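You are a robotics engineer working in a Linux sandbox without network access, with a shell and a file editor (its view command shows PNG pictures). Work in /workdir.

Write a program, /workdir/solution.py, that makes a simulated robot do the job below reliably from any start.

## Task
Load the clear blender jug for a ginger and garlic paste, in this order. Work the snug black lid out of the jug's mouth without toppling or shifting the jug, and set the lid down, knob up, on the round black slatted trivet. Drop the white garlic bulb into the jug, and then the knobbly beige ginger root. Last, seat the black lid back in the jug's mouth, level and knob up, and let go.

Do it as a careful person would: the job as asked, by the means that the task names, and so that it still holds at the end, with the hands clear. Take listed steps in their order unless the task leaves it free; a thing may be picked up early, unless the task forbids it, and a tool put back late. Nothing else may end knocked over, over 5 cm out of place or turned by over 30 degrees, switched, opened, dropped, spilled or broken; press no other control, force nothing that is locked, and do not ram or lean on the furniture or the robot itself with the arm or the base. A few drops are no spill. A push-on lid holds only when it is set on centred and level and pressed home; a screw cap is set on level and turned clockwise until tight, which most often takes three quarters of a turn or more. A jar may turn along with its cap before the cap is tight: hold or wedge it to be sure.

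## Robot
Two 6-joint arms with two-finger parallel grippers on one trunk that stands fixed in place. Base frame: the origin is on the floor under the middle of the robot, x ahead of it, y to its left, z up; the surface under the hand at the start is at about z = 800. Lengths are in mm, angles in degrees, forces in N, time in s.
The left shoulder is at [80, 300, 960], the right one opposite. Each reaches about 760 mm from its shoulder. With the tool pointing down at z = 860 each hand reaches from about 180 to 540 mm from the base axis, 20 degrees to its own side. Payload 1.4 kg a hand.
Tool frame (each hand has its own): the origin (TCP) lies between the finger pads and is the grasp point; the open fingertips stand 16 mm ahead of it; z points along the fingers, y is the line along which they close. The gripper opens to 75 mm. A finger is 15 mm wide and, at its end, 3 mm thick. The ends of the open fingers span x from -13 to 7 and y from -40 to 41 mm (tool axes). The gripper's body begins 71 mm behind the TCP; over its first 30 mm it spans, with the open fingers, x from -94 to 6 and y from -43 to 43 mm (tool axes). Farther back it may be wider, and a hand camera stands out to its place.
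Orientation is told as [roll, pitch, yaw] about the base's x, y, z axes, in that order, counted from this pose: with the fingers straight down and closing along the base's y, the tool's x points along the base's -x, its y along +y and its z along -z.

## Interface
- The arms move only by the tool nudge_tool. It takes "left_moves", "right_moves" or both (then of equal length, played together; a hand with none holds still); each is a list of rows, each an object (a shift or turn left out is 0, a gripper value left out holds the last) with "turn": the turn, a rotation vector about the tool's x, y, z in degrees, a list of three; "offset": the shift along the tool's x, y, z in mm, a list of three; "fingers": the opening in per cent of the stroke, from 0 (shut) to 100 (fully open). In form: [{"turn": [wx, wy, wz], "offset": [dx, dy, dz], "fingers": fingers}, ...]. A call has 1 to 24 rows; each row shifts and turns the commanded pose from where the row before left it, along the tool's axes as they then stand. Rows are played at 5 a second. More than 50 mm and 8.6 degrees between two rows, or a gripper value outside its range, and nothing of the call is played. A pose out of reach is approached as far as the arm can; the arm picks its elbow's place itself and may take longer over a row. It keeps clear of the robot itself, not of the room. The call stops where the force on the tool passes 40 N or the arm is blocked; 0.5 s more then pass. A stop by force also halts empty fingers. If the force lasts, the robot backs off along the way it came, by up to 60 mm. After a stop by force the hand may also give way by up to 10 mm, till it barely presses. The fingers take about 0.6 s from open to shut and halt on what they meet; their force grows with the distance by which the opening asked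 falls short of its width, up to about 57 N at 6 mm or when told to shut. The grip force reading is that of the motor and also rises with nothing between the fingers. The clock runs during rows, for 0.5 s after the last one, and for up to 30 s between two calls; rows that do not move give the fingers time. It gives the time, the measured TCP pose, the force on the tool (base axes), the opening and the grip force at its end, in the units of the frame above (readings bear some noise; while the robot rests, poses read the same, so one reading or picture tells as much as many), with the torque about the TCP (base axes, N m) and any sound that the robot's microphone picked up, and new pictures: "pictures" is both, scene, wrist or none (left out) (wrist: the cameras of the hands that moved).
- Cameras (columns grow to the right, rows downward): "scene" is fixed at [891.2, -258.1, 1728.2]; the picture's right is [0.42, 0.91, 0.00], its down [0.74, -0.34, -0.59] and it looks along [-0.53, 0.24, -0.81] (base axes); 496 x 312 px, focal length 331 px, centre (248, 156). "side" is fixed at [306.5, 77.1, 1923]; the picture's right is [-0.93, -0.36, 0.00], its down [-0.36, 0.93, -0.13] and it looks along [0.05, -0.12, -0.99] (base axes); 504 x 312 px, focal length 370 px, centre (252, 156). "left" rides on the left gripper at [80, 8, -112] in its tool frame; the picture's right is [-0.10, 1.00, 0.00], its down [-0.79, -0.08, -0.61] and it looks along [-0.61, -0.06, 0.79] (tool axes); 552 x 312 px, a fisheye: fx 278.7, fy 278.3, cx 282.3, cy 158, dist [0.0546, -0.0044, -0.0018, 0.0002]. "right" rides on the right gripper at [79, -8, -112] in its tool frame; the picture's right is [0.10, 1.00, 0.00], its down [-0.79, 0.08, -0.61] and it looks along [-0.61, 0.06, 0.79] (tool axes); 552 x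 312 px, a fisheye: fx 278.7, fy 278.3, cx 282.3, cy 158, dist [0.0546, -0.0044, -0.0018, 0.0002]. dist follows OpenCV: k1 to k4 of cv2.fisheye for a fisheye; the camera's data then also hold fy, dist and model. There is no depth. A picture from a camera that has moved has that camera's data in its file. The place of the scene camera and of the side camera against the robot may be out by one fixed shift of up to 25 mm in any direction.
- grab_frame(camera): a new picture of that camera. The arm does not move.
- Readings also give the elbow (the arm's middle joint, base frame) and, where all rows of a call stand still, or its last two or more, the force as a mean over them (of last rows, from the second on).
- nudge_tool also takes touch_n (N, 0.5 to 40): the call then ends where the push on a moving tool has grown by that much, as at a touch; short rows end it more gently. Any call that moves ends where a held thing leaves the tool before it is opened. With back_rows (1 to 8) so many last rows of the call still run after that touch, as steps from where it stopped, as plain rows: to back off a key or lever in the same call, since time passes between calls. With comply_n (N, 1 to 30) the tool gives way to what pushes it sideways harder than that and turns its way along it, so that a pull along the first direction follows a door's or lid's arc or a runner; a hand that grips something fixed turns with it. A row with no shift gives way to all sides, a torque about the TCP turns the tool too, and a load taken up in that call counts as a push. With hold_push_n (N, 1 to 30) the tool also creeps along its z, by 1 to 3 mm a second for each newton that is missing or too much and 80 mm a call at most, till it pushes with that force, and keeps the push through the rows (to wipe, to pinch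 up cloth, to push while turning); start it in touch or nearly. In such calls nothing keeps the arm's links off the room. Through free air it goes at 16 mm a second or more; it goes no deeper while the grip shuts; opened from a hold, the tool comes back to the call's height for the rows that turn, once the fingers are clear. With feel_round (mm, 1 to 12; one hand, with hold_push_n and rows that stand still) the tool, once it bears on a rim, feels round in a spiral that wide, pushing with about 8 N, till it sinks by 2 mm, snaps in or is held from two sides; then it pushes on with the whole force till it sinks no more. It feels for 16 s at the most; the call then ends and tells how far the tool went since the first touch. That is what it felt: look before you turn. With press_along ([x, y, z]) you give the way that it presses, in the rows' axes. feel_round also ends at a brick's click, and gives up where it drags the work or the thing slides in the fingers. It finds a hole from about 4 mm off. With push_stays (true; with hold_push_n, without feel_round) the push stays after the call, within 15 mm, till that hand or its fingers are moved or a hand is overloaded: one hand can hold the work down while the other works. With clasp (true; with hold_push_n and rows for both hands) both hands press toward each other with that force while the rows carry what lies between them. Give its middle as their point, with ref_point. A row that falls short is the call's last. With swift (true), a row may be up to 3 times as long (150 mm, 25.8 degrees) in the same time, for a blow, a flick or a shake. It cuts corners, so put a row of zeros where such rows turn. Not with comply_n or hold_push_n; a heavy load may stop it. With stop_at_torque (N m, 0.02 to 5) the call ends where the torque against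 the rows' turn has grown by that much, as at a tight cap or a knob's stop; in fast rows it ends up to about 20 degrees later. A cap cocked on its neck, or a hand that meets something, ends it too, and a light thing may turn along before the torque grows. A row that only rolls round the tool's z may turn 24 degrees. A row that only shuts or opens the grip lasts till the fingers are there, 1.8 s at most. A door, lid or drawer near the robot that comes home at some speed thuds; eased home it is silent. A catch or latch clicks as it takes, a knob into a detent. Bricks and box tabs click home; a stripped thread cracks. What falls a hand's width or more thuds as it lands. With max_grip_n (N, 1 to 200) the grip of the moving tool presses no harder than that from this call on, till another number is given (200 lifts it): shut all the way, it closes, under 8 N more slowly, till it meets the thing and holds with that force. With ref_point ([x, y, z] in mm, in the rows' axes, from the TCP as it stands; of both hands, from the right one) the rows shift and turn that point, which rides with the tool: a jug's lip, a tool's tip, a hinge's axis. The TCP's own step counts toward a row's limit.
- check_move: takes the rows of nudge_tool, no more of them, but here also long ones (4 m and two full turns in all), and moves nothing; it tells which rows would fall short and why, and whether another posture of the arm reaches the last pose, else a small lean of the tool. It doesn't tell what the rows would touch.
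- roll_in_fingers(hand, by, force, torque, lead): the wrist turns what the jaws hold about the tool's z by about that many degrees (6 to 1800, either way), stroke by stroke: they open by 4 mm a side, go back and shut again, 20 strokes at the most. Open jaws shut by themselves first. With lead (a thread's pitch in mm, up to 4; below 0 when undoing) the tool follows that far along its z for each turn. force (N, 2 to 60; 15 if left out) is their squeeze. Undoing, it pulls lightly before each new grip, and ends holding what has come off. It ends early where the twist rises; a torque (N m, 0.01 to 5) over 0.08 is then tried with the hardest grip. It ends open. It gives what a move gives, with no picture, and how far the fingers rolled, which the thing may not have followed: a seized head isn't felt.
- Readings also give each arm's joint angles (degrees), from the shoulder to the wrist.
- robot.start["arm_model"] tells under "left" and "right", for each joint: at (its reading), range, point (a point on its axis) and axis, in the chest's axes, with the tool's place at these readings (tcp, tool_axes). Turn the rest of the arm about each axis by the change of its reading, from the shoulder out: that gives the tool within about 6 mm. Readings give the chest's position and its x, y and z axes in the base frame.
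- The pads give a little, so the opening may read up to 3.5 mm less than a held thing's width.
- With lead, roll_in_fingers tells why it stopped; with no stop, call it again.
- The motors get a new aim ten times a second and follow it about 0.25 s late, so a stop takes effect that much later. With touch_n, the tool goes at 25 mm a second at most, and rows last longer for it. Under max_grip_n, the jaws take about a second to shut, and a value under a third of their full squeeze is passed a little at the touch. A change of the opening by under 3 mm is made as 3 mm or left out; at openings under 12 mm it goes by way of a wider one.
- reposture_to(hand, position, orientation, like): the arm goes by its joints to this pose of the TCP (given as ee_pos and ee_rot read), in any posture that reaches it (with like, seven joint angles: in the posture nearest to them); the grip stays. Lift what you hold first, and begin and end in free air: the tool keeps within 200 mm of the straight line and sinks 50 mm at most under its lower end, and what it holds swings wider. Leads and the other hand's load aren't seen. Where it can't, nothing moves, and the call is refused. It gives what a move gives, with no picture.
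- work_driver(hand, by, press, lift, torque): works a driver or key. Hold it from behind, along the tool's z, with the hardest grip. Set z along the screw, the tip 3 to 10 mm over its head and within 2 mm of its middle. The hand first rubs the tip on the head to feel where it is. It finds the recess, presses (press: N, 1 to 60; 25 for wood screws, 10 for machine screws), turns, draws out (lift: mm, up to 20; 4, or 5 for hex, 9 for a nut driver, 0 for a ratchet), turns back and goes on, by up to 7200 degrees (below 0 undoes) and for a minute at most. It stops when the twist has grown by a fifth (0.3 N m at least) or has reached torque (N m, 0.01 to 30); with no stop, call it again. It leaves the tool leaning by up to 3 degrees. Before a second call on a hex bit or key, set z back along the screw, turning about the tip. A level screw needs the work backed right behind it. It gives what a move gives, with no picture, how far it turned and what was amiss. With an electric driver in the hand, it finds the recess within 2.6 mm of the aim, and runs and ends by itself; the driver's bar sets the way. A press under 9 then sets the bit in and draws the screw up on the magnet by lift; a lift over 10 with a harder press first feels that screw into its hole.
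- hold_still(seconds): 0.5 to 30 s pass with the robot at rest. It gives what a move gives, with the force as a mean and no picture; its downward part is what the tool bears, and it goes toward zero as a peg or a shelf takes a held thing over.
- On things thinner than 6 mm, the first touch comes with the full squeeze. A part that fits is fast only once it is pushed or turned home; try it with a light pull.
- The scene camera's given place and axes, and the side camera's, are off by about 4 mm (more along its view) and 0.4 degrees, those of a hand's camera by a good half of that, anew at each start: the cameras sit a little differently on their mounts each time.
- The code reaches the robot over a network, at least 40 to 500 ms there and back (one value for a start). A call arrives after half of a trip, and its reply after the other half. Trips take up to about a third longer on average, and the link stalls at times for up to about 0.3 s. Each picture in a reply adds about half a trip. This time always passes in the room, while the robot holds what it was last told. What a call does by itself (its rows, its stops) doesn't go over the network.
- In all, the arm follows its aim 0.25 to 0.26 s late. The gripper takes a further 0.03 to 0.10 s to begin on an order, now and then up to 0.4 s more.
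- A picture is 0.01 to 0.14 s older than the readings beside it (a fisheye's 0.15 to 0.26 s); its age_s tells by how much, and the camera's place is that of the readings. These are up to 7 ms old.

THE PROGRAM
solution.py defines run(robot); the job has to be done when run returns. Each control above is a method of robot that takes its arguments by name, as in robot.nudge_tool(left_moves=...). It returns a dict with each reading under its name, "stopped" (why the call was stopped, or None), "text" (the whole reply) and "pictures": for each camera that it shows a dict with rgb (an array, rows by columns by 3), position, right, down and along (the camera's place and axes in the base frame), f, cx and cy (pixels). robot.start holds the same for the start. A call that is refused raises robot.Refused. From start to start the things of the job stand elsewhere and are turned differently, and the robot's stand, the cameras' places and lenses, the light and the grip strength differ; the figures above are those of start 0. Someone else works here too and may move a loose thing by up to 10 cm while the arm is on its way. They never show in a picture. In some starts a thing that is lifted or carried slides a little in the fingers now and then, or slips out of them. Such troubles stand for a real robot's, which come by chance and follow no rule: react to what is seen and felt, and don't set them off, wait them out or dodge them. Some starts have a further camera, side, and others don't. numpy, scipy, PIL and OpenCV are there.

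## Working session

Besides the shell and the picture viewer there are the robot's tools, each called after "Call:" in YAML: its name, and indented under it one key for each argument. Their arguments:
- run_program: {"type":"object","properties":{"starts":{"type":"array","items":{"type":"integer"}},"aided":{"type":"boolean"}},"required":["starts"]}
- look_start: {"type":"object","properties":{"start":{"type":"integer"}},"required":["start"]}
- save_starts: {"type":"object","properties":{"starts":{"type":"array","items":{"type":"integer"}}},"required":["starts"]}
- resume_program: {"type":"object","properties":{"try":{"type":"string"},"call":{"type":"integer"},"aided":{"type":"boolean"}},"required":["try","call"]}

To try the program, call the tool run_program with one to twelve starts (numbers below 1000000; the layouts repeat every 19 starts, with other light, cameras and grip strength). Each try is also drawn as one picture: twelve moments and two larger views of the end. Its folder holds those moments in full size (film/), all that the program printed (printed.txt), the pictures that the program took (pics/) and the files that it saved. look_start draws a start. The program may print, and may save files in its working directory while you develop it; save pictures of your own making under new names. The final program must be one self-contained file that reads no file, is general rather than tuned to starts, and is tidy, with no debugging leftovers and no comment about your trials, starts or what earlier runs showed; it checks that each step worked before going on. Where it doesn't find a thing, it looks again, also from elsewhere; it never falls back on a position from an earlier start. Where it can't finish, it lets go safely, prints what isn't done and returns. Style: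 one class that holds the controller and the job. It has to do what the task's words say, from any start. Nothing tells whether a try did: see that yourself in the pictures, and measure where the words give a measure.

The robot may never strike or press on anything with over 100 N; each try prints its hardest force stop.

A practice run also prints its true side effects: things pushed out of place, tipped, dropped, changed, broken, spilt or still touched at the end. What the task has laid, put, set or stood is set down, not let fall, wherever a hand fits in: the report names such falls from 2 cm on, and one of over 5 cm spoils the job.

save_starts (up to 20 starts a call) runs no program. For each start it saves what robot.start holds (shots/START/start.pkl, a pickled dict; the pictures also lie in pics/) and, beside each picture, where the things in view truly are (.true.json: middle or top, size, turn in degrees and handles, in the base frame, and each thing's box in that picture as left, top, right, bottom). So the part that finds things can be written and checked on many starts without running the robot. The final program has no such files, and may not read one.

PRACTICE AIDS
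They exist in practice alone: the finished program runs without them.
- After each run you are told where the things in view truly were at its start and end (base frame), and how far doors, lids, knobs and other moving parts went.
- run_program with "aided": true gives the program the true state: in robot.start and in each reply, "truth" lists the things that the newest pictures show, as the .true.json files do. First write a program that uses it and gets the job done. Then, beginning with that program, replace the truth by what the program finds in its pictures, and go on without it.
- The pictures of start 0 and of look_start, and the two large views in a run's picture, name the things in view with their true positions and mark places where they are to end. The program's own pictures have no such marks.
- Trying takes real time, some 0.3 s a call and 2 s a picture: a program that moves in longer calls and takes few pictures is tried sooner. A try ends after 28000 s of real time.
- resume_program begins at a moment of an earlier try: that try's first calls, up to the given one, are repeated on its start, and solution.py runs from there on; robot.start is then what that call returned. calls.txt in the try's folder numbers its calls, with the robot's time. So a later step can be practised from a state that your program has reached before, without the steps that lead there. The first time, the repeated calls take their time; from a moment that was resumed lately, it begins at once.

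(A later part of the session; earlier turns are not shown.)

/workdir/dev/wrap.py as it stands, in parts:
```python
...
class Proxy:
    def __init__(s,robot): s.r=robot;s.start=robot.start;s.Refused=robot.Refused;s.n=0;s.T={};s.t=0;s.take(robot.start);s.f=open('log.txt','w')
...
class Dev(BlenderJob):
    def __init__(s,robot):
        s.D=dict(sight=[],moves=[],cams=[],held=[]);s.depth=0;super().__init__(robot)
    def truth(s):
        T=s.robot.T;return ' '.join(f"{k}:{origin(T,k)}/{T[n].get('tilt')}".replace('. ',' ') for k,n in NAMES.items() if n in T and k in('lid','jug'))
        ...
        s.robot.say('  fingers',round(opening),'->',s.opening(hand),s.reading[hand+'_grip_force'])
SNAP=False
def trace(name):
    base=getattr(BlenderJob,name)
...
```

Call:
run_program:
  starts: [116,117,119,123,124,125,126,127,128,129,132,114]
  aided: true

```text
start 116: the program ran to its end; ended at 230 s after 154 calls; force stops 0; side effects: none; picture: runs/018_start116/film.png
truly, at the start (base frame, mm): blender lid middle [530.0, 0.0, 1012.0], turned -90.0 degrees; trivet middle [476.0, 234.0, 809.0], turned -139.0 degrees; garlic bulb middle [483.0, -188.0, 821.0], turned -51.0 degrees; blender jug middle [530.0, -25.0, 903.0], turned -90.0 degrees; ginger root middle [494.0, -299.0, 815.0], turned 19.0 degrees; sponge middle [610.0, -500.0, 816.0]; right burner knob middle [707.0, -294.0, 868.0], turned to 0.0 degrees (shut 0.0, open 180.0); seed husk middle [454.0, 684.0, 808.0], turned 10.0 degrees; left burner knob middle [707.0, 50.0, 868.0], turned to 0.0 degrees (shut 0.0, open 180.0); chilli middle [780.0, 400.0, 816.0], turned -20.0 degrees; husk bowl middle [450.0, 700.0, 818.0], turned -90.0 degrees; seed husk middle [432.0, 706.0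, 808.0], turned 80.0 degrees; seed husk middle [462.0, 714.0, 808.0], turned -70.0 degrees; chilli middle [795.0, 435.0, 816.0], turned -14.0 degrees; jackfruit seed bowl middle [660.0, 645.0, 825.0], turned -90.0 degrees; small steel bowl middle [771.0, -66.0, 933.0], turned -90.0 degrees
truly, at the end (base frame, mm): blender lid middle [533.0, -1.0, 1012.0], turned -89.0 degrees; trivet middle [476.0, 234.0, 809.0], turned -139.0 degrees; garlic bulb middle [550.0, -23.0, 846.0], turned -8.0 degrees; blender jug middle [530.0, -25.0, 903.0], turned -90.0 degrees; ginger root middle [535.0, 22.0, 855.0], turned -32.0 degrees; seed husk middle [454.0, 684.0, 808.0], turned 10.0 degrees; sponge middle [610.0, -500.0, 816.0]; husk bowl middle [450.0, 700.0, 818.0], turned -90.0 degrees; seed husk middle [432.0, 706.0, 808.0], turned 80.0 degrees
truly, parts that move: right burner knob turns from 0 (shut) to 180 (open) degrees: 0 at the start, 0 to 0 on the way, 0 at the end; left burner knob turns from 0 (shut) to 180 (open) degrees: 0 at the start, 0 to 0 on the way, 0 at the end
The jug is loaded and closed.

start 117: the program ran to its end; ended at 209 s after 139 calls; force stops 0; side effects: none; picture: runs/018_start117/film.png
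truly, at the start (base frame, mm): blender lid middle [530.0, 0.0, 1012.0], turned -90.0 degrees; trivet middle [456.0, 255.0, 809.0], turned -27.0 degrees; garlic bulb middle [375.0, -36.0, 821.0], turned 73.0 degrees; blender jug middle [530.0, -25.0, 903.0], turned -90.0 degrees; ginger root middle [485.0, -327.0, 815.0], turned 37.0 degrees; sponge middle [610.0, -500.0, 816.0]; right burner knob middle [707.0, -294.0, 868.0], turned to 0.0 degrees (shut 0.0, open 180.0); seed husk middle [454.0, 684.0, 808.0], turned 10.0 degrees; jackfruit seed middle [628.0, 615.0, 811.0], turned -47.0 degrees; left burner knob middle [707.0, 50.0, 868.0], turned to 0.0 degrees (shut 0.0, open 180.0); chilli middle [780.0, 400.0, 816.0], turned -20.0 degrees; husk bowl middle [450.0, 700.0, 818.0], turned -90.0 degrees; jackfruit seed middle [663.0, 608.0, 810.0], turned -7.0 degrees; seed husk middle [432.0, 706.0, 808.0], turned 80.0 degrees; jackfruit seed middle [650.0, 623.0, 812.0], turned 0.0 degrees; seed husk middle [462.0, 714.0, 808.0], turned -70.0 degrees
truly, at the end (base frame, mm): blender lid middle [531.0, 0.0, 1012.0], turned -89.0 degrees; trivet middle [456.0, 255.0, 809.0], turned -27.0 degrees; garlic bulb middle [515.0, 26.0, 848.0], turned 42.0 degrees; blender jug middle [530.0, -25.0, 903.0], turned -90.0 degrees; ginger root middle [535.0, -26.0, 849.0], turned 10.0 degrees; sponge middle [610.0, -500.0, 816.0]; seed husk middle [454.0, 684.0, 808.0], turned 10.0 degrees; husk bowl middle [450.0, 700.0, 818.0], turned -90.0 degrees; seed husk middle [432.0, 706.0, 808.0], turned 80.0 degrees
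truly, parts that move: right burner knob turns from 0 (shut) to 180 (open) degrees: 0 at the start, 0 to 0 on the way, 0 at the end; left burner knob turns from 0 (shut) to 180 (open) degrees: 0 at the start, 0 to 0 on the way, 0 at the end; right vessel cupboard door turns from 0 (shut) to 108 (open) degrees: 0 at the start, 0 to 0 on the way, 0 at the end
The jug is loaded and closed.

start 119: the program ran to its end; ended at 223 s after 147 calls; force stops 0; side effects: none; picture: runs/018_start119/film.png
truly, at the start (base frame, mm): blender lid middle [566.0, -36.0, 1012.0], turned -101.0 degrees; trivet middle [630.0, 291.0, 809.0], turned 10.0 degrees; garlic bulb middle [454.0, -318.0, 821.0], turned 30.0 degrees; blender jug middle [561.0, -61.0, 903.0], turned -101.0 degrees; ginger root middle [593.0, -330.0, 815.0], turned -57.0 degrees; seed husk middle [554.0, 634.0, 808.0], turned 10.0 degrees; husk bowl middle [550.0, 650.0, 818.0], turned -90.0 degrees; seed husk middle [532.0, 656.0, 808.0], turned 80.0 degrees; sponge middle [710.0, -550.0, 816.0]; seed husk middle [562.0, 664.0, 808.0], turned -70.0 degrees; right burner knob middle [807.0, -344.0, 868.0], turned to 0.0 degrees (shut 0.0, open 180.0); jackfruit seed middle [728.0, 565.0, 811.0], turned -47.0 degrees
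truly, at the end (base frame, mm): blender lid middle [566.0, -36.0, 1012.0], turned -105.0 degrees; trivet middle [630.0, 291.0, 809.0], turned 10.0 degrees; garlic bulb middle [594.0, -34.0, 850.0], turned 72.0 degrees; blender jug middle [561.0, -60.0, 903.0], turned -101.0 degrees; ginger root middle [567.0, -22.0, 855.0], turned -2.0 degrees
truly, parts that move: right burner knob turns from 0 (shut) to 180 (open) degrees: 0 at the start, 0 to 0 on the way, 0 at the end; left burner knob turns from 0 (shut) to 180 (open) degrees: 0 at the start, 0 to 0 on the way, 0 at the end
The jug is loaded and closed.

start 123: the program ran to its end; ended at 223 s after 141 calls; force stops 0; side effects: none; picture: runs/018_start123/film.png
truly, at the start (base frame, mm): blender lid middle [526.0, 52.0, 1012.0], turned -164.0 degrees; trivet middle [507.0, 340.0, 809.0], turned -168.0 degrees; garlic bulb middle [536.0, -117.0, 821.0], turned -104.0 degrees; blender jug middle [502.0, 45.0, 903.0], turned -164.0 degrees; ginger root middle [633.0, -205.0, 815.0], turned 47.0 degrees; sponge middle [710.0, -450.0, 816.0]; right burner knob middle [807.0, -244.0, 868.0], turned to 0.0 degrees (shut 0.0, open 180.0)
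truly, at the end (base frame, mm): blender lid middle [526.0, 50.0, 1012.0], turned -163.0 degrees; trivet middle [507.0, 340.0, 809.0], turned -168.0 degrees; garlic bulb middle [553.0, 44.0, 848.0], turned -59.0 degrees; blender jug middle [502.0, 45.0, 903.0], turned -164.0 degrees; ginger root middle [508.0, 68.0, 847.0], turned 79.0 degrees
truly, parts that move: right burner knob turns from 0 (shut) to 180 (open) degrees: 0 at the start, 0 to 0 on the way, 0 at the end; left burner knob turns from 0 (shut) to 180 (open) degrees: 0 at the start, 0 to 0 on the way, 0 at the end; right vessel cupboard door turns from 0 (shut) to 108 (open) degrees: 0 at the start, 0 to 0 on the way, 0 at the end
The jug is loaded and closed.

start 124: the program ran to its end; ended at 226 s after 137 calls; force stops 0; side effects: none; picture: runs/018_start124/film.png
truly, at the start (base frame, mm): blender lid middle [465.0, 18.0, 1012.0], turned 76.0 degrees; trivet middle [465.0, 319.0, 809.0], turned 100.0 degrees; garlic bulb middle [452.0, -206.0, 821.0], turned 177.0 degrees; blender jug middle [471.0, 42.0, 903.0], turned 76.0 degrees; ginger root middle [562.0, -202.0, 815.0], turned -134.0 degrees; sponge middle [660.0, -450.0, 816.0]; right burner knob middle [757.0, -244.0, 868.0], turned to 0.0 degrees (shut 0.0, open 180.0); left burner knob middle [757.0, 100.0, 868.0], turned to 0.0 degrees (shut 0.0, open 180.0)
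truly, at the end (base frame, mm): blender lid middle [465.0, 19.0, 1012.0], turned 76.0 degrees; trivet middle [465.0, 319.0, 809.0], turned 100.0 degrees; garlic bulb middle [484.0, 41.0, 847.0], turned 152.0 degrees; blender jug middle [471.0, 42.0, 903.0], turned 76.0 degrees; ginger root middle [448.0, 27.0, 854.0], turned -107.0 degrees
truly, parts that move: right burner knob turns from 0 (shut) to 180 (open) degrees: 0 at the start, 0 to 0 on the way, 0 at the end; left burner knob turns from 0 (shut) to 180 (open) degrees: 0 at the start, 0 to 0 on the way, 0 at the end
The jug is loaded and closed.

start 125: the program ran to its end; ended at 230 s after 143 calls; force stops 0; side effects: none; picture: runs/018_start125/film.png
truly, at the start (base frame, mm): blender lid middle [555.0, -4.0, 1012.0], turned 152.0 degrees; trivet middle [500.0, 245.0, 809.0], turned 68.0 degrees; garlic bulb middle [452.0, -186.0, 821.0], turned 77.0 degrees; blender jug middle [533.0, 8.0, 903.0], turned 152.0 degrees; ginger root middle [585.0, -247.0, 815.0], turned -171.0 degrees; sponge middle [710.0, -500.0, 816.0]; right burner knob middle [807.0, -294.0, 868.0], turned to 0.0 degrees (shut 0.0, open 180.0); seed husk middle [554.0, 684.0, 808.0], turned 10.0 degrees; husk bowl middle [550.0, 700.0, 818.0], turned -90.0 degrees; seed husk middle [532.0, 706.0, 808.0], turned 80.0 degrees
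truly, at the end (base frame, mm): blender lid middle [556.0, -3.0, 1012.0], turned 153.0 degrees; trivet middle [500.0, 245.0, 809.0], turned 68.0 degrees; garlic bulb middle [581.0, 7.0, 849.0], turned 49.0 degrees; blender jug middle [533.0, 8.0, 903.0], turned 152.0 degrees; ginger root middle [541.0, 3.0, 845.0], turned -93.0 degrees
truly, parts that move: right burner knob turns from 0 (shut) to 180 (open) degrees: 0 at the start, 0 to 0 on the way, 0 at the end; left burner knob turns from 0 (shut) to 180 (open) degrees: 0 at the start, 0 to 0 on the way, 0 at the end; right vessel cupboard door turns from 0 (shut) to 108 (open) degrees: 0 at the start, 0 to 0 on the way, 0 at the end
The jug is loaded and closed.

start 126: the program ran to its end; ended at 234 s after 142 calls; force stops 0; side effects: none; picture: runs/018_start126/film.png
truly, at the start (base frame, mm): blender lid middle [530.0, 0.0, 1012.0], turned -90.0 degrees; trivet middle [508.0, 352.0, 809.0], turned 129.0 degrees; garlic bulb middle [397.0, -132.0, 821.0], turned -2.0 degrees; blender jug middle [530.0, -25.0, 903.0], turned -90.0 degrees; ginger root middle [533.0, -295.0, 815.0], turned 51.0 degrees; sponge middle [610.0, -500.0, 816.0]; right burner knob middle [707.0, -294.0, 868.0], turned to 0.0 degrees (shut 0.0, open 180.0); left burner knob middle [707.0, 50.0, 868.0], turned to 0.0 degrees (shut 0.0, open 180.0); chilli middle [780.0, 400.0, 816.0], turned -20.0 degrees; husk bowl middle [450.0, 700.0, 818.0], turned -90.0 degrees; seed husk middle [432.0, 706.0, 808.0], turned 80.0 degrees; seed husk middle [462.0, 714.0, 808.0], turned -70.0 degrees; chilli middle [795.0, 435.0, 816.0], turned -14.0 degrees; jackfruit seed bowl middle [660.0, 645.0, 825.0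], turned -90.0 degrees; small steel bowl middle [771.0, -66.0, 933.0], turned -90.0 degrees; jackfruit seed middle [681.0, 644.0, 811.0], turned -87.0 degrees
truly, at the end (base frame, mm): blender lid middle [529.0, 0.0, 1012.0], turned -89.0 degrees; trivet middle [508.0, 352.0, 809.0], turned 129.0 degrees; garlic bulb middle [502.0, 19.0, 850.0], turned -83.0 degrees; blender jug middle [530.0, -25.0, 903.0], turned -90.0 degrees; ginger root middle [532.0, -12.0, 851.0], turned 13.0 degrees; sponge middle [610.0, -500.0, 816.0]; husk bowl middle [450.0, 700.0, 818.0], turned -90.0 degrees
truly, parts that move: right burner knob turns from 0 (shut) to 180 (open) degrees: 0 at the start, 0 to 0 on the way, 0 at the end; left burner knob turns from 0 (shut) to 180 (open) degrees: 0 at the start, 0 to 0 on the way, 0 at the end; dial turns from 0 (shut) to 355 (open) degrees: 0 at the start, 0 to 0 on the way, 0 at the end; right vessel cupboard door turns from 0 (shut) to 108 (open) degrees: 0 at the start, 0 to 0 on the way, 0 at the end
The jug is loaded and closed.

start 127: the program ran to its end; ended at 265 s after 143 calls; force stops 0; side effects: none; picture: runs/018_start127/film.png
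truly, at the start (base frame, mm): blender lid middle [580.0, 0.0, 1012.0], turned -90.0 degrees; trivet middle [499.0, 335.0, 809.0], turned 55.0 degrees; garlic bulb middle [391.0, -276.0, 821.0], turned 133.0 degrees; blender jug middle [580.0, -25.0, 903.0], turned -90.0 degrees; ginger root middle [577.0, -227.0, 815.0], turned -60.0 degrees; sponge middle [660.0, -500.0, 816.0]; right burner knob middle [757.0, -294.0, 868.0], turned to 0.0 degrees (shut 0.0, open 180.0); husk bowl middle [500.0, 700.0, 818.0], turned -90.0 degrees; seed husk middle [482.0, 706.0, 808.0], turned 80.0 degrees; jackfruit seed middle [678.0, 615.0, 811.0], turned -47.0 degrees; seed husk middle [512.0, 714.0, 808.0], turned -70.0 degrees; left burner knob middle [757.0, 50.0, 868.0], turned to 0.0 degrees (shut 0.0, open 180.0); jackfruit seed middle [700.0, 623.0, 812.0], turned 0.0 degrees; jackfruit seed middle [713.0, 608.0, 810.0], turned -7.0 degrees
truly, at the end (base frame, mm): blender lid middle [579.0, 1.0, 1012.0], turned -89.0 degrees; trivet middle [499.0, 335.0, 809.0], turned 55.0 degrees; garlic bulb middle [600.0, 20.0, 849.0], turned 151.0 degrees; blender jug middle [580.0, -25.0, 903.0], turned -90.0 degrees; ginger root middle [564.0, -26.0, 855.0], turned -34.0 degrees
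truly, parts that move: right burner knob turns from 0 (shut) to 180 (open) degrees: 0 at the start, 0 to 0 on the way, 0 at the end; left burner knob turns from 0 (shut) to 180 (open) degrees: 0 at the start, 0 to 0 on the way, 0 at the end
The jug is loaded and closed.

start 128: the program ran to its end; ended at 234 s after 143 calls; force stops 0; side effects: none; picture: runs/018_start128/film.png
truly, at the start (base frame, mm): blender lid middle [630.0, 0.0, 1012.0], turned -90.0 degrees; trivet middle [546.0, 217.0, 809.0], turned -163.0 degrees; garlic bulb middle [487.0, -217.0, 821.0], turned 124.0 degrees; blender jug middle [630.0, -25.0, 903.0], turned -90.0 degrees; ginger root middle [579.0, -302.0, 815.0], turned 104.0 degrees; sponge middle [710.0, -500.0, 816.0]; right burner knob middle [807.0, -294.0, 868.0], turned to 0.0 degrees (shut 0.0, open 180.0); husk bowl middle [550.0, 700.0, 818.0], turned -90.0 degrees; seed husk middle [532.0, 706.0, 808.0], turned 80.0 degrees
truly, at the end (base frame, mm): blender lid middle [630.0, 2.0, 1012.0], turned -96.0 degrees; trivet middle [546.0, 217.0, 809.0], turned -163.0 degrees; garlic bulb middle [643.0, 24.0, 851.0], turned 131.0 degrees; blender jug middle [630.0, -25.0, 903.0], turned -90.0 degrees; ginger root middle [612.0, 11.0, 855.0], turned -110.0 degrees
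truly, parts that move: right burner knob turns from 0 (shut) to 180 (open) degrees: 0 at the start, 0 to 0 on the way, 0 at the end; left burner knob turns from 0 (shut) to 180 (open) degrees: 0 at the start, 0 to 0 on the way, 0 at the end
The jug is loaded and closed.

start 129: the program ran to its end; ended at 213 s after 140 calls; force stops 0; side effects: none; picture: runs/018_start129/film.png
truly, at the start (base frame, mm): blender lid middle [454.0, -12.0, 1012.0], turned 166.0 degrees; trivet middle [581.0, 241.0, 809.0], turned -97.0 degrees; garlic bulb middle [452.0, -288.0, 821.0], turned -106.0 degrees; blender jug middle [430.0, -6.0, 903.0], turned 166.0 degrees; ginger root middle [573.0, -284.0, 815.0], turned 80.0 degrees; sponge middle [660.0, -500.0, 816.0]; right burner knob middle [757.0, -294.0, 868.0], turned to 0.0 degrees (shut 0.0, open 180.0); seed husk middle [504.0, 684.0, 808.0], turned 10.0 degrees; husk bowl middle [500.0, 700.0, 818.0], turned -90.0 degrees; seed husk middle [482.0, 706.0, 808.0], turned 80.0 degrees; seed husk middle [512.0, 714.0, 808.0], turned -70.0 degrees; left burner knob middle [757.0, 50.0, 868.0], turned to 0.0 degrees (shut 0.0, open 180.0)
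truly, at the end (base frame, mm): blender lid middle [455.0, -13.0, 1012.0], turned 166.0 degrees; trivet middle [581.0, 241.0, 809.0], turned -97.0 degrees; garlic bulb middle [478.0, 5.0, 848.0], turned -122.0 degrees; blender jug middle [430.0, -6.0, 903.0], turned 166.0 degrees; ginger root middle [449.0, -27.0, 845.0], turned -28.0 degrees
truly, parts that move: right burner knob turns from 0 (shut) to 180 (open) degrees: 0 at the start, 0 to 0 on the way, 0 at the end; left burner knob turns from 0 (shut) to 180 (open) degrees: 0 at the start, 0 to 0 on the way, 0 at the end
The jug is loaded and closed.

start 132: the program ran to its end; ended at 288 s after 147 calls; force stops 0; side effects: none; picture: runs/018_start132/film.png
truly, at the start (base frame, mm): blender lid middle [522.0, -57.0, 1012.0], turned 147.0 degrees; trivet middle [647.0, 339.0, 809.0], turned 24.0 degrees; garlic bulb middle [507.0, -260.0, 821.0], turned 110.0 degrees; blender jug middle [501.0, -44.0, 903.0], turned 147.0 degrees; ginger root middle [647.0, -261.0, 815.0], turned -54.0 degrees; sponge middle [710.0, -500.0, 816.0]; right burner knob middle [807.0, -294.0, 868.0], turned to 0.0 degrees (shut 0.0, open 180.0); husk bowl middle [550.0, 700.0, 818.0], turned -90.0 degrees; seed husk middle [532.0, 706.0, 808.0], turned 80.0 degrees
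truly, at the end (base frame, mm): blender lid middle [520.0, -54.0, 1012.0], turned 149.0 degrees; trivet middle [647.0, 339.0, 809.0], turned 24.0 degrees; garlic bulb middle [553.0, -52.0, 848.0], turned 138.0 degrees; blender jug middle [501.0, -44.0, 903.0], turned 147.0 degrees; ginger root middle [509.0, -42.0, 849.0], turned 34.0 degrees
truly, parts that move: right burner knob turns from 0 (shut) to 180 (open) degrees: 0 at the start, 0 to 0 on the way, 0 at the end; left burner knob turns from 0 (shut) to 180 (open) degrees: 0 at the start, 0 to 0 on the way, 0 at the end; dial turns from 0 (shut) to 355 (open) degrees: 0 at the start, 0 to 0 on the way, 0 at the end
The jug is loaded and closed.

start 114: the program ran to its end; ended at 239 s after 145 calls; force stops 0; side effects: none; picture: runs/018_start114/film.png
truly, at the start (base frame, mm): blender lid middle [494.0, -55.0, 1012.0], turned 166.0 degrees; trivet middle [441.0, 241.0, 809.0], turned 95.0 degrees; garlic bulb middle [457.0, -279.0, 821.0], turned -48.0 degrees; blender jug middle [470.0, -49.0, 903.0], turned 166.0 degrees; ginger root middle [565.0, -227.0, 815.0], turned -26.0 degrees; seed husk middle [504.0, 634.0, 808.0], turned 10.0 degrees; right burner knob middle [757.0, -344.0, 868.0], turned to 0.0 degrees (shut 0.0, open 180.0); sponge middle [660.0, -550.0, 816.0]; husk bowl middle [500.0, 650.0, 818.0], turned -90.0 degrees; seed husk middle [482.0, 656.0, 808.0], turned 80.0 degrees; seed husk middle [512.0, 664.0, 808.0], turned -70.0 degrees; jackfruit seed bowl middle [710.0, 595.0, 825.0], turned -90.0 degrees; chilli middle [830.0, 350.0, 816.0], turned -20.0 degrees
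truly, at the end (base frame, mm): blender lid middle [494.0, -55.0, 1012.0], turned 166.0 degrees; trivet middle [441.0, 241.0, 809.0], turned 95.0 degrees; garlic bulb middle [525.0, -48.0, 848.0], turned -31.0 degrees; blender jug middle [470.0, -49.0, 903.0], turned 166.0 degrees; ginger root middle [487.0, -51.0, 853.0], turned 24.0 degrees; seed husk middle [504.0, 634.0, 808.0], turned 10.0 degrees; husk bowl middle [500.0, 650.0, 818.0], turned -90.0 degrees
truly, parts that move: right burner knob turns from 0 (shut) to 180 (open) degrees: 0 at the start, 0 to 0 on the way, 0 at the end; left burner knob turns from 0 (shut) to 180 (open) degrees: 0 at the start, 0 to 0 on the way, 0 at the end
The jug is loaded and closed.
```

```bash
cd /workdir/dev; python s.py 018; for s in 116 117 119 123 124 125 126 127 128 129 132 114; do ls ../runs/018_start$s/pics | grep -c side; done | tr '\n' ' '
```

```text
018_start114 145 239.2 END cpu 12 e | +l +t t50 50.8 +l +g 43.8 +g 29.3 t50 50.5 +l | 80:thud 100:thud |  True lid:[ 494 -55 1004.6]/0 jug:[ 494.3 -55 1005.5]/0
018_start116 154 230.4 END cpu 11 e | +l +t t48 50.9 +l +g 44.4 +g 28.6 28.6 t48 51.0 +l | 78:thud 93:STOP 93:glideFAIL 95:put_back 95:drop_in[ginger] 111:thud |  True lid:[ 533 -1 1004.6]/0 jug:[ 530 0 1005.5]/0
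018_start117 139 208.8 END cpu 10 e | +l +t t48 51.0 +l +g 43.5 +g 28.5 t48 51.0 +l | 77:thud 100:thud |  True lid:[ 531 0 1004.6]/0 jug:[ 530 0 1005.5]/0
018_start119 147 223.4 END cpu 12 e | +l +t t58 50.5 +l +g 42.8 +g 29.0 t58 49.8 +l | 80:thud 101:thud |  True lid:[ 566 -36 1004.6]/0 jug:[ 565.8 -35.5 1005.5]/0
018_start123 141 223.0 END cpu 11 e | +l +t t42 49.5 +l +g 43.5 +g 55.8 t42 49.5 +l | 76:thud 99:thud |  True lid:[ 526 50 1004.6]/0 jug:[ 526 51.9 1005.5]/0
018_start124 137 225.7 END cpu 10 e | +l +t t40 50.3 +l +g 45.6 +g 29.2 t40 50.3 +l | 77:thud 97:thud |  True lid:[ 465 19 1004.6]/0 jug:[ 465 17.7 1005.5]/0
018_start125 143 230.3 END cpu 11 e | +l +t t52 51.0 +l +g 42.9 +g 43.4 t52 51.0 +l | 81:thud 102:thud |  True lid:[ 556 -3 1004.6]/0 jug:[ 555.1 -3.7 1005.5]/0
018_start126 142 234.0 END cpu 11 e | +l +t t46 50.8 +l +g 44.4 +g 28.3 t46 50.8 +l | 79:thud |  True lid:[ 529 0 1004.6]/0 jug:[ 530 0 1005.5]/0
018_start127 143 264.8 END cpu 12 e | +l +t t54 51.1 +l +g 44.0 +g 28.9 t56 51.1 +l | 78:thud 101:thud |  True lid:[ 579 1 1004.6]/0 jug:[ 580 0 1005.5]/0
018_start128 143 234.1 END cpu 14 e | +l +t t64 51.0 +l +g 43.4 +g 29.5 t64 50.4 +l | 80:thud 103:thud |  True lid:[ 630 2 1004.6]/0 jug:[ 630 0 1005.5]/0
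018_start129 140 213.0 END cpu 10 e | +l +t t40 50.8 +l +g 42.6 +g 29.9 t40 50.8 +l | 77:thud 99:thud |  True lid:[ 455 -13 1004.6]/0 jug:[ 454.3 -12 1005.5]/0
018_start132 147 287.3 END cpu 12 e | +l +t t52 50.8 +l +g 43.4 +g 28.7 t52 50.8 +l | 81:thud 102:thud |  True lid:[ 520 -54 1004.6]/0 jug:[ 522 -57.6 1005.5]/0
12 12 14 12 12 12 12 14 14 12 12 14 
```

```bash
cd /workdir/runs; sed -n '/^ 8[89] /,/^ 9[6] /p' 018_start116/log.txt | cut -c1-200; echo; tail -32 018_start132/log.txt | cut -c1-220
```

```text
 88 126.2   see ginger right sc 0.93 d 222 raw-true [12.6  8.6  0. ] lean 0.0 est-true [11.1  7.3  0. ] 
 88 126.2   plan [ 480.8 -301.   820. ] z [  0.    0.  -57.3] closing 114 open 69
 89 127.3   fingers 69 -> 69.1 0.1
 90 128.8   glide r [ 480.8 -301.   857.5] miss [-0.4  0.2  0.7] F [-0.3, -0.5, 1.8] 
 91 130.6   glide r [ 480.8 -301.   820. ] miss [-0.6 -0.3  2.7] F [1.4, 0.4, 4.2] 
 92 133.1   fingers 0 -> 28.6 28.5
 93 135.4 STOPPED stopped in row 7 (right hand): the held thing left the tool; the commanded pose is now the 74.8 3.4
 93 135.4   glide r [ 480.8 -301.   895. ] miss [ -1.2  -0.8 -11.5] F [6.4, 0.7, 0.6] FAIL
 94 136.9   fingers 75 -> 75.0 0.2
 95 139.3   glide r [ 479.7 -301.5  948.4] miss [ 9.3  0.4 -5.3] F [-4.6, 0.1, -2.8] 
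 95 139.3 put_back ['right'] -> False 
 95 139.3 drop_in ['ginger'] -> False 
 96 140.1 SYNC right

126 246.5   glide l [634.1 341.9 907.5] miss [ 0.8 -0.3 -0.8] F [7.4, 0.5, -2.4] 
126 246.5 take_lid ['left'] -> True lid:[649  336  875.6]/0 jug:[ 522   -57.6 1005.5]/0
127 248.2   glide l [585.  338.1 907.2] miss [-2.   0.9 -6.2] F [8.4, 0.3, -1.1] 
128 251.0   glide l [ 585.   338.1 1082.2] miss [-0.5 -0.2  1.3] F [-5.9, -0.3, -4.6] 
129 255.3   glide l [ 512.8  -54.9 1082.4] miss [ 0.5 -0.6  1.7] F [-6.0, 5.9, -5.9] 
129 255.3 carry_lid ['left'] -> True lid:[ 525   -59  1054.6]/0 jug:[ 522   -57.6 1005.5]/0
130 255.3 TEXT taken
130 255.3   see jug scene sc 0.64 d 1155 raw-true [-3.8 -0.   0.5] lean 0.0 est-true [-4.  -1.3 -0.2] handle 150(147.0) 2.49/1.07 deficit 0.00 n 1
130 255.3 confirm ['jug'] -> True 
130 255.3 stays_put ['jug'] -> True 
131 257.8   glide l [ 512.8  -54.9 1062.4] miss [-0.3  0.5 -6.3] F [5.9, -4.9, 2.4] 
132 258.9   held [18. -2. 28.] ax [-45.    0.9 -35.4] sc 0.55 est-true [-4.4 -4.4 -0.1] lean 1.2 lid:[ 524   -58  1024.6]/1 jug:[ 522   -57.6 1005.5]/0
133 261.2   glide l [ 510.4  -51.  1054.7] miss [-0.2 -0.6 -3.4] F [6.0, -4.5, 1.9] 
134 262.8   glide l [ 510.4  -51.  1054.7] miss [ 0.3  0.2 -2.4] F [1.2, -1.4, -1.0] 
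135 264.4   glide l [ 510.4  -51.  1054.7] miss [-0.6  0.4  5.1] F [-5.7, 4.2, -5.4] 
136 265.9   glide l [ 510.4  -51.  1054.7] miss [0.2 0.1 2.1] F [-1.3, -0.2, 0.1] 
137 268.7   glide l [ 510.4  -51.  1036.7] miss [ 0.1 -1.1 -0. ] F [4.5, -4.1, 0.9] 
138 270.0   glide l [ 510.4  -51.  1036.7] miss [-0.5  0.1 -1. ] F [4.9, -3.3, 2.9] 
139 271.1   held [17.8 -1.4 27.1] ax [-45.    0.8 -35.4] sc 0.55 est-true [-3.8 -3.  -0.5] lean 0.3 lid:[ 521   -55  1005.6]/1 jug:[ 522   -57.6 1005.5]/0
139 271.1   push 1.5 height -0.2 axis [0.2 0.1] shift [0. 0. 0.] lid:[ 521   -55  1005.6]/1 jug:[ 522   -57.6 1005.5]/0
140 273.2   glide l [ 510.4  -51.  1036.7] miss [-2.5  1.4 -2.2] F [-1.0, -0.4, 1.7] 
141 274.3   held [18.2 -1.5 27.2] ax [-45.    0.8 -35.4] sc 0.55 est-true [-5.3 -2.7 -3.4] lean 1.0 lid:[ 520   -54  1006.6]/1 jug:[ 522   -57.6 1005.5]/0
141 274.3   push 5.0 height -2.1 axis [ 0.9 -0.3] shift [0. 0. 0.] lid:[ 520   -54  1006.6]/1 jug:[ 522   -57.6 1005.5]/0
143 277.5   fingers 75 -> 74.5 0.1
144 280.0   glide l [ 486.9  -33.1 1088.2] miss [ 1.  -0.4 -2.2] F [4.5, -2.4, 0.6] 
144 280.0 lower_lid ['left', 'jug'] -> True lid:[ 520   -54  1004.6]/0 jug:[ 522   -57.6 1005.5]/0
145 281.7   glide l [ 478.5  -28.  1059.5] miss [ 0.4  0.7 -4.5] F [5.6, -3.9, 3.9] 
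146 282.8   see lid left sc 0.54 d 194 raw-true [-3.8 -0.9  2.2] lean 1.0 est-true [-3.8 -0.7  0.7] NEW handle -95(147.0) 0.11/0.05 deficit 0.11 n 72
146 282.8 lid_lies_on ['left', 'jug'] -> True lid:[ 520   -54  1004.6]/0 jug:[ 522   -57.6 1005.5]/0
146 282.8 move_lid ['jug'] -> True lid:[ 520   -54  1004.6]/0 jug:[ 522   -57.6 1005.5]/0
147 287.3   travel l [ 298.5  400.1 1089.6] tilt 25 
147 287.3 END cpu 12 err [ 0.   0.3  0.4  2.   0.5 -1.7] [-0.5  0.2  0.7  2.3  0.1 -1.4]
```

```bash
cd /workdir; for d in runs/* shots/*; do n=$(ls $d/pics 2>/dev/null | grep -c side); [ $n = 0 ] && echo -n "$d "; done; echo; ls shots | tr '\n' ' '; ls runs/018_start114/pics | head -20
```

```text
runs/014_start17 
0 1 10 11 12 13 14 15 16 17 18 2 3 4 5 6 7 8 9 000_left.json
000_left.png
000_right.json
000_right.png
000_scene.json
000_scene.png
000_side.json
000_side.png
007_left.json
007_left.png
012_right.json
012_right.png
017_scene.json
017_scene.png
018_side.json
018_side.png
020_right.json
020_right.png
023_right.json
023_right.png
```

```bash
cd /workdir/dev; python - <<'E'
s=open('wrap.py').read()
s=s.replace("s.depth=0;super().__init__(robot)","s.depth=0;super().__init__(robot)\n        if NOSIDE: s.fixed=['scene']").replace("SNAP=False","SNAP=False\nNOSIDE=True")
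open('wrap.py','w').write(s)
E
grep -n NOSIDE wrap.py
```

```text
33:        if NOSIDE: s.fixed=['scene']
62:NOSIDE=True
```

Call:
run_program:
  starts: [134,137,139,140,141,149,150,147,151,136]
  aided: true

```text
start 134: the program ran to its end; ended at 212 s after 133 calls; force stops 0; side effects: none; picture: runs/019_start134/film.png
truly, at the start (base frame, mm): blender lid middle [506.0, 60.0, 1012.0], turned -147.0 degrees; trivet middle [549.0, 295.0, 809.0], turned 4.0 degrees; garlic bulb middle [469.0, -153.0, 821.0], turned 99.0 degrees; blender jug middle [485.0, 46.0, 903.0], turned -147.0 degrees; ginger root middle [584.0, -237.0, 815.0], turned -138.0 degrees; sponge middle [660.0, -450.0, 816.0]; right burner knob middle [757.0, -244.0, 868.0], turned to 0.0 degrees (shut 0.0, open 180.0); left burner knob middle [757.0, 100.0, 868.0], turned to 0.0 degrees (shut 0.0, open 180.0)
truly, at the end (base frame, mm): blender lid middle [507.0, 59.0, 1012.0], turned -147.0 degrees; trivet middle [549.0, 295.0, 809.0], turned 4.0 degrees; garlic bulb middle [534.0, 63.0, 849.0], turned 124.0 degrees; blender jug middle [485.0, 46.0, 903.0], turned -147.0 degrees; ginger root middle [469.0, 47.0, 866.0], turned -30.0 degrees
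truly, parts that move: right burner knob turns from 0 (shut) to 180 (open) degrees: 0 at the start, 0 to 0 on the way, 0 at the end; left burner knob turns from 0 (shut) to 180 (open) degrees: 0 at the start, 0 to 0 on the way, 0 at the end
The jug is loaded and closed.

start 137: the program ran to its end; ended at 251 s after 133 calls; force stops 0; side effects: none; picture: runs/019_start137/film.png
truly, at the start (base frame, mm): blender lid middle [559.0, 62.0, 1012.0], turned -115.0 degrees; trivet middle [593.0, 303.0, 809.0], turned -144.0 degrees; garlic bulb middle [422.0, -206.0, 821.0], turned 5.0 degrees; blender jug middle [549.0, 39.0, 903.0], turned -115.0 degrees; ginger root middle [593.0, -254.0, 815.0], turned 31.0 degrees; sponge middle [710.0, -450.0, 816.0]; right burner knob middle [807.0, -244.0, 868.0], turned to 0.0 degrees (shut 0.0, open 180.0)
truly, at the end (base frame, mm): blender lid middle [559.0, 63.0, 1012.0], turned -114.0 degrees; trivet middle [593.0, 303.0, 809.0], turned -144.0 degrees; garlic bulb middle [587.0, 64.0, 849.0], turned -27.0 degrees; blender jug middle [549.0, 39.0, 903.0], turned -115.0 degrees; ginger root middle [560.0, 81.0, 854.0], turned 13.0 degrees
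truly, parts that move: right burner knob turns from 0 (shut) to 180 (open) degrees: 0 at the start, 0 to 0 on the way, 0 at the end; left burner knob turns from 0 (shut) to 180 (open) degrees: 0 at the start, 0 to 0 on the way, 0 at the end
The jug is loaded and closed.

start 139: the program ran to its end; ended at 216 s after 135 calls; force stops 0; side effects: none; picture: runs/019_start139/film.png
truly, at the start (base frame, mm): blender lid middle [428.0, 113.0, 1012.0], turned -120.0 degrees; trivet middle [516.0, 348.0, 809.0], turned 1.0 degrees; garlic bulb middle [415.0, -93.0, 821.0], turned 134.0 degrees; blender jug middle [415.0, 91.0, 903.0], turned -120.0 degrees; ginger root middle [390.0, -210.0, 815.0], turned -112.0 degrees; sponge middle [610.0, -450.0, 816.0]; right burner knob middle [707.0, -244.0, 868.0], turned to 0.0 degrees (shut 0.0, open 180.0); left burner knob middle [707.0, 100.0, 868.0], turned to 0.0 degrees (shut 0.0, open 180.0); chilli middle [780.0, 450.0, 816.0], turned -20.0 degrees; seed husk middle [454.0, 734.0, 808.0], turned 10.0 degrees; chilli middle [795.0, 485.0, 816.0], turned -14.0 degrees; potato middle [761.0, -553.0, 825.0], turned -55.0 degrees; wooden spatula middle [774.0, 89.0, 995.0], turned 39.0 degrees; green plastic basin middle [785.0, -525.0, 856.0], turned -90.0 degrees
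truly, at the end (base frame, mm): blender lid middle [430.0, 114.0, 1012.0], turned -120.0 degrees; trivet middle [516.0, 348.0, 809.0], turned 1.0 degrees; garlic bulb middle [453.0, 123.0, 849.0], turned 162.0 degrees; blender jug middle [415.0, 91.0, 903.0], turned -120.0 degrees; ginger root middle [402.0, 120.0, 860.0], turned -87.0 degrees; sponge middle [610.0, -450.0, 816.0]
truly, parts that move: right burner knob turns from 0 (shut) to 180 (open) degrees: 0 at the start, 0 to 0 on the way, 0 at the end; left burner knob turns from 0 (shut) to 180 (open) degrees: 0 at the start, 0 to 0 on the way, 0 at the end; right vessel cupboard door turns from 0 (shut) to 108 (open) degrees: 0 at the start, 0 to 0 on the way, 0 at the end
The jug is loaded and closed.

start 140: the program ran to its end; ended at 225 s after 135 calls; force stops 0; side effects: none; picture: runs/019_start140/film.png
truly, at the start (base frame, mm): blender lid middle [580.0, -50.0, 1012.0], turned -90.0 degrees; trivet middle [437.0, 141.0, 809.0], turned -6.0 degrees; garlic bulb middle [459.0, -89.0, 821.0], turned -121.0 degrees; blender jug middle [580.0, -75.0, 903.0], turned -90.0 degrees; ginger root middle [536.0, -290.0, 815.0], turned 91.0 degrees; seed husk middle [504.0, 634.0, 808.0], turned 10.0 degrees; right burner knob middle [757.0, -344.0, 868.0], turned to 0.0 degrees (shut 0.0, open 180.0); sponge middle [660.0, -550.0, 816.0]; husk bowl middle [500.0, 650.0, 818.0], turned -90.0 degrees; seed husk middle [482.0, 656.0, 808.0], turned 80.0 degrees; seed husk middle [512.0, 664.0, 808.0], turned -70.0 degrees; jackfruit seed middle [678.0, 565.0, 811.0], turned -47.0 degrees; jackfruit seed bowl middle [710.0, 595.0, 825.0], turned -90.0 degrees; chilli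 middle [830.0, 350.0, 816.0], turned -20.0 degrees
truly, at the end (base frame, mm): blender lid middle [581.0, -48.0, 1012.0], turned -89.0 degrees; trivet middle [437.0, 141.0, 809.0], turned -6.0 degrees; garlic bulb middle [598.0, -30.0, 849.0], turned -145.0 degrees; blender jug middle [580.0, -75.0, 903.0], turned -90.0 degrees; ginger root middle [577.0, -74.0, 858.0], turned 8.0 degrees; seed husk middle [504.0, 634.0, 808.0], turned 10.0 degrees; seed husk middle [482.0, 656.0, 808.0], turned 80.0 degrees; husk bowl middle [500.0, 650.0, 818.0], turned -90.0 degrees; seed husk middle [512.0, 664.0, 808.0], turned -70.0 degrees
truly, parts that move: right burner knob turns from 0 (shut) to 180 (open) degrees: 0 at the start, 0 to 0 on the way, 0 at the end; left burner knob turns from 0 (shut) to 180 (open) degrees: 0 at the start, 0 to 0 on the way, 0 at the end; right vessel cupboard door turns from 0 (shut) to 108 (open) degrees: 0 at the start, 0 to 0 on the way, 0 at the end
The jug is loaded and closed.

start 141: the program ran to its end; ended at 241 s after 137 calls; force stops 0; side effects: none; picture: runs/019_start141/film.png
truly, at the start (base frame, mm): blender lid middle [449.0, 89.0, 1012.0], turned 149.0 degrees; trivet middle [455.0, 377.0, 809.0], turned 159.0 degrees; garlic bulb middle [465.0, -68.0, 821.0], turned -48.0 degrees; blender jug middle [428.0, 102.0, 903.0], turned 149.0 degrees; ginger root middle [530.0, -225.0, 815.0], turned -90.0 degrees; sponge middle [610.0, -450.0, 816.0]; right burner knob middle [707.0, -244.0, 868.0], turned to 0.0 degrees (shut 0.0, open 180.0); left burner knob middle [707.0, 100.0, 868.0], turned to 0.0 degrees (shut 0.0, open 180.0); chilli middle [780.0, 450.0, 816.0], turned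 -20.0 degrees; potato middle [761.0, -553.0, 825.0], turned -55.0 degrees; wooden spatula middle [774.0, 89.0, 995.0], turned 39.0 degrees; green plastic basin middle [785.0, -525.0, 856.0], turned -90.0 degrees; chilli middle [795.0, 485.0, 816.0], turned -14.0 degrees
truly, at the end (base frame, mm): blender lid middle [448.0, 89.0, 1012.0], turned 148.0 degrees; trivet middle [455.0, 377.0, 809.0], turned 159.0 degrees; garlic bulb middle [464.0, 66.0, 849.0], turned 59.0 degrees; blender jug middle [428.0, 102.0, 903.0], turned 149.0 degrees; ginger root middle [450.0, 107.0, 854.0], turned -17.0 degrees; sponge middle [610.0, -450.0, 816.0]
truly, parts that move: right burner knob turns from 0 (shut) to 180 (open) degrees: 0 at the start, 0 to 0 on the way, 0 at the end; left burner knob turns from 0 (shut) to 180 (open) degrees: 0 at the start, 0 to 0 on the way, 0 at the end
The jug is loaded and closed.

start 149: the program ran to its end; ended at 255 s after 139 calls; force stops 0; side effects: none; picture: runs/019_start149/film.png
truly, at the start (base frame, mm): blender lid middle [630.0, 50.0, 1012.0], turned -90.0 degrees; trivet middle [539.0, 282.0, 809.0], turned -108.0 degrees; garlic bulb middle [433.0, -234.0, 821.0], turned 99.0 degrees; blender jug middle [630.0, 25.0, 903.0], turned -90.0 degrees; ginger root middle [529.0, -234.0, 815.0], turned 168.0 degrees; sponge middle [710.0, -450.0, 816.0]; right burner knob middle [807.0, -244.0, 868.0], turned to 0.0 degrees (shut 0.0, open 180.0)
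truly, at the end (base frame, mm): blender lid middle [630.0, 51.0, 1012.0], turned -90.0 degrees; trivet middle [539.0, 282.0, 809.0], turned -108.0 degrees; garlic bulb middle [645.0, 72.0, 849.0], turned 113.0 degrees; blender jug middle [630.0, 25.0, 903.0], turned -90.0 degrees; ginger root middle [650.0, 25.0, 856.0], turned -157.0 degrees
truly, parts that move: right burner knob turns from 0 (shut) to 180 (open) degrees: 0 at the start, 0 to 0 on the way, 0 at the end; left burner knob turns from 0 (shut) to 180 (open) degrees: 0 at the start, 0 to 0 on the way, 0 at the end
The jug is loaded and closed.

start 150: the program ran to its end; ended at 258 s after 162 calls; force stops 0; side effects: none; picture: runs/019_start150/film.png
truly, at the start (base frame, mm): blender lid middle [502.0, -90.0, 1012.0], turned -80.0 degrees; trivet middle [436.0, 216.0, 809.0], turned -169.0 degrees; garlic bulb middle [381.0, -174.0, 821.0], turned 171.0 degrees; blender jug middle [506.0, -115.0, 903.0], turned -80.0 degrees; ginger root middle [571.0, -380.0, 815.0], turned 113.0 degrees; seed husk middle [504.0, 634.0, 808.0], turned 10.0 degrees; right burner knob middle [757.0, -344.0, 868.0], turned to 0.0 degrees (shut 0.0, open 180.0); sponge middle [660.0, -550.0, 816.0]; husk bowl middle [500.0, 650.0, 818.0], turned -90.0 degrees; seed husk middle [482.0, 656.0, 808.0], turned 80.0 degrees; seed husk middle [512.0, 664.0, 808.0], turned -70.0 degrees; jackfruit seed bowl middle [710.0, 595.0, 825.0], turned -90.0 degrees; chilli middle [830.0, 350.0, 816.0], turned -20.0 degrees
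truly, at the end (base frame, mm): blender lid middle [505.0, -91.0, 1012.0], turned -81.0 degrees; trivet middle [436.0, 216.0, 809.0], turned -169.0 degrees; garlic bulb middle [510.0, -64.0, 849.0], turned 174.0 degrees; blender jug middle [506.0, -115.0, 903.0], turned -80.0 degrees; ginger root middle [510.0, -106.0, 848.0], turned 177.0 degrees; husk bowl middle [500.0, 650.0, 818.0], turned -90.0 degrees
truly, parts that move: right burner knob turns from 0 (shut) to 180 (open) degrees: 0 at the start, 0 to 0 on the way, 0 at the end; left burner knob turns from 0 (shut) to 180 (open) degrees: 0 at the start, 0 to 0 on the way, 0 at the end; dial turns from 0 (shut) to 355 (open) degrees: 0 at the start, 0 to 0 on the way, 0 at the end; right vessel cupboard door turns from 0 (shut) to 108 (open) degrees: 0 at the start, 0 to 0 on the way, 0 at the end
The jug is loaded and closed.

start 147: the program ran to its end; ended at 222 s after 134 calls; force stops 0; side effects: none; picture: runs/019_start147/film.png
truly, at the start (base frame, mm): blender lid middle [630.0, 0.0, 1012.0], turned -90.0 degrees; trivet middle [546.0, 217.0, 809.0], turned -163.0 degrees; garlic bulb middle [487.0, -217.0, 821.0], turned 124.0 degrees; blender jug middle [630.0, -25.0, 903.0], turned -90.0 degrees; ginger root middle [579.0, -302.0, 815.0], turned 104.0 degrees; sponge middle [710.0, -500.0, 816.0]; right burner knob middle [807.0, -294.0, 868.0], turned to 0.0 degrees (shut 0.0, open 180.0); seed husk middle [554.0, 684.0, 808.0], turned 10.0 degrees; husk bowl middle [550.0, 700.0, 818.0], turned -90.0 degrees
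truly, at the end (base frame, mm): blender lid middle [631.0, 1.0, 1012.0], turned -90.0 degrees; trivet middle [546.0, 217.0, 809.0], turned -163.0 degrees; garlic bulb middle [664.0, -3.0, 848.0], turned -169.0 degrees; blender jug middle [630.0, -25.0, 903.0], turned -90.0 degrees; ginger root middle [613.0, -30.0, 867.0], turned -16.0 degrees
truly, parts that move: right burner knob turns from 0 (shut) to 180 (open) degrees: 0 at the start, 0 to 0 on the way, 0 at the end; left burner knob turns from 0 (shut) to 180 (open) degrees: 0 at the start, 0 to 0 on the way, 0 at the end
The jug is loaded and closed.

start 151: the program ran to its end; ended at 277 s after 146 calls; force stops 0; side effects: none; picture: runs/019_start151/film.png
truly, at the start (base frame, mm): blender lid middle [522.0, -57.0, 1012.0], turned 147.0 degrees; trivet middle [647.0, 339.0, 809.0], turned 24.0 degrees; garlic bulb middle [507.0, -260.0, 821.0], turned 110.0 degrees; blender jug middle [501.0, -44.0, 903.0], turned 147.0 degrees; ginger root middle [647.0, -261.0, 815.0], turned -54.0 degrees; sponge middle [710.0, -500.0, 816.0]; right burner knob middle [807.0, -294.0, 868.0], turned to 0.0 degrees (shut 0.0, open 180.0); husk bowl middle [550.0, 700.0, 818.0], turned -90.0 degrees; seed husk middle [532.0, 706.0, 808.0], turned 80.0 degrees
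truly, at the end (base frame, mm): blender lid middle [520.0, -55.0, 1012.0], turned 148.0 degrees; trivet middle [647.0, 339.0, 809.0], turned 24.0 degrees; garlic bulb middle [552.0, -62.0, 848.0], turned 150.0 degrees; blender jug middle [501.0, -44.0, 903.0], turned 147.0 degrees; ginger root middle [517.0, -56.0, 855.0], turned -20.0 degrees
truly, parts that move: right burner knob turns from 0 (shut) to 180 (open) degrees: 0 at the start, 0 to 0 on the way, 0 at the end; left burner knob turns from 0 (shut) to 180 (open) degrees: 0 at the start, 0 to 0 on the way, 0 at the end; dial turns from 0 (shut) to 355 (open) degrees: 0 at the start, 0 to 0 on the way, 0 at the end
The jug is loaded and closed.

start 136: the program ran to its end; ended at 264 s after 161 calls; force stops 0; side effects: none; picture: runs/019_start136/film.png
truly, at the start (base frame, mm): blender lid middle [530.0, 0.0, 1012.0], turned -90.0 degrees; trivet middle [456.0, 255.0, 809.0], turned -27.0 degrees; garlic bulb middle [375.0, -36.0, 821.0], turned 73.0 degrees; blender jug middle [530.0, -25.0, 903.0], turned -90.0 degrees; ginger root middle [485.0, -327.0, 815.0], turned 37.0 degrees; sponge middle [610.0, -500.0, 816.0]; right burner knob middle [707.0, -294.0, 868.0], turned to 0.0 degrees (shut 0.0, open 180.0); jackfruit seed middle [628.0, 615.0, 811.0], turned -47.0 degrees; left burner knob middle [707.0, 50.0, 868.0], turned to 0.0 degrees (shut 0.0, open 180.0); chilli middle [780.0, 400.0, 816.0], turned -20.0 degrees; husk bowl middle [450.0, 700.0, 818.0], turned -90.0 degrees; jackfruit seed middle [663.0, 608.0, 810.0], turned -7.0 degrees; seed husk middle [432.0, 706.0, 808.0], turned 80.0 degrees; jackfruit seed middle [650.0, 623.0, 812.0], turned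 0.0 degrees; seed husk middle [462.0, 714.0, 808.0], turned -70.0 degrees; jackfruit seed middle [638.0, 645.0, 811.0], turned -76.0 degrees
truly, at the end (base frame, mm): blender lid middle [532.0, 0.0, 1012.0], turned -89.0 degrees; trivet middle [456.0, 255.0, 809.0], turned -27.0 degrees; garlic bulb middle [520.0, 28.0, 849.0], turned 22.0 degrees; blender jug middle [530.0, -25.0, 903.0], turned -90.0 degrees; ginger root middle [535.0, -25.0, 856.0], turned 35.0 degrees; sponge middle [610.0, -500.0, 816.0]; husk bowl middle [450.0, 700.0, 818.0], turned -90.0 degrees
truly, parts that move: right burner knob turns from 0 (shut) to 180 (open) degrees: 0 at the start, 0 to 0 on the way, 0 at the end; left burner knob turns from 0 (shut) to 180 (open) degrees: 0 at the start, 0 to 0 on the way, 0 at the end; right vessel cupboard door turns from 0 (shut) to 108 (open) degrees: 0 at the start, 0 to 0 on the way, 0 at the end
The jug is loaded and closed.
```

```bash
cd /workdir/dev; python s.py 019; sed -i 's/^NOSIDE=True/NOSIDE=False/' wrap.py
```

```text
019_start134 133 212.2 END cpu 11 e | +l +t t40 51.0 +l +g 42.5 +g 29.2 t40 51.0 +l | 71:thud 90:thud |  True lid:[ 507 59 1004.6]/0 jug:[ 506 59.6 1005.5]/0
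019_start136 161 263.8 END cpu 11 e | +l +t t48 51.0 +l +g 42.8 +g 28.2 +g 0.0 +g 28.9 t48 50.7 +l | 72:thud 88:STOP 88:glideFAIL 90:put_back 90:drop_in[ginger] 101:put_back 101:drop_in[ginger] 116:thud |  True lid:[ 532 0 1004.6]/0 jug:[ 530 0 1005.5]/0
019_start137 133 251.1 END cpu 11 e | +l +t t48 51.1 +l +g 44.2 +g 29.0 t46 50.8 +l | 76:thud 96:thud |  True lid:[ 559 63 1004.6]/0 jug:[ 559.6 61.7 1005.5]/0
019_start139 135 216.2 END cpu 10 e | +l +t t40 51.1 +l +g 43.1 +g +g 42.2 t40 50.8 +l | 71:thud 93:thud |  True lid:[ 430 114 1004.6]/0 jug:[ 427.5 112.7 1005.5]/0
019_start140 135 224.9 END cpu 11 e | +l +t t60 50.9 +l +g 42.9 +g 28.6 t60 50.9 +l | 75:thud 95:thud |  True lid:[ 581 -48 1004.6]/0 jug:[ 580 -50 1005.5]/0
019_start141 137 240.9 END cpu 10 e | +l +t t40 51.0 +l +g 43.0 +g 29.0 t40 50.5 +l | 74:thud 95:thud |  True lid:[ 448 89 1004.6]/0 jug:[ 449.4 89.1 1005.5]/0
019_start147 134 221.9 END cpu 12 e | +l +t t64 51.1 +l +g 43.4 +g 42.0 t64 50.8 +l | 73:thud 94:thud |  True lid:[ 631 1 1004.6]/0 jug:[ 630 0 1005.5]/0
019_start149 139 254.7 END cpu 11 e | +l +t t58 50.8 +l +g 42.7 +g 28.7 t58 50.8 +l | 77:thud 96:thud |  True lid:[ 630 51 1004.6]/0 jug:[ 630 50 1005.5]/0
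019_start150 162 257.7 END cpu 16 e | +l +t t52 50.2 +l +g 44.2 +g 28.8 t52 50.2 +l | 99:thud 119:thud |  True lid:[ 505 -91 1004.6]/0 jug:[ 501.7 -90.4 1005.5]/0
019_start151 146 276.8 END cpu 12 e | +l +t t52 50.7 +l +g 43.4 +g 0.0 +g 63.2 t52 50.7 +l | 73:thud 89:put_back 89:drop_in[ginger] 106:thud |  True lid:[ 520 -55 1004.6]/0 jug:[ 522 -57.6 1005.5]/0
```

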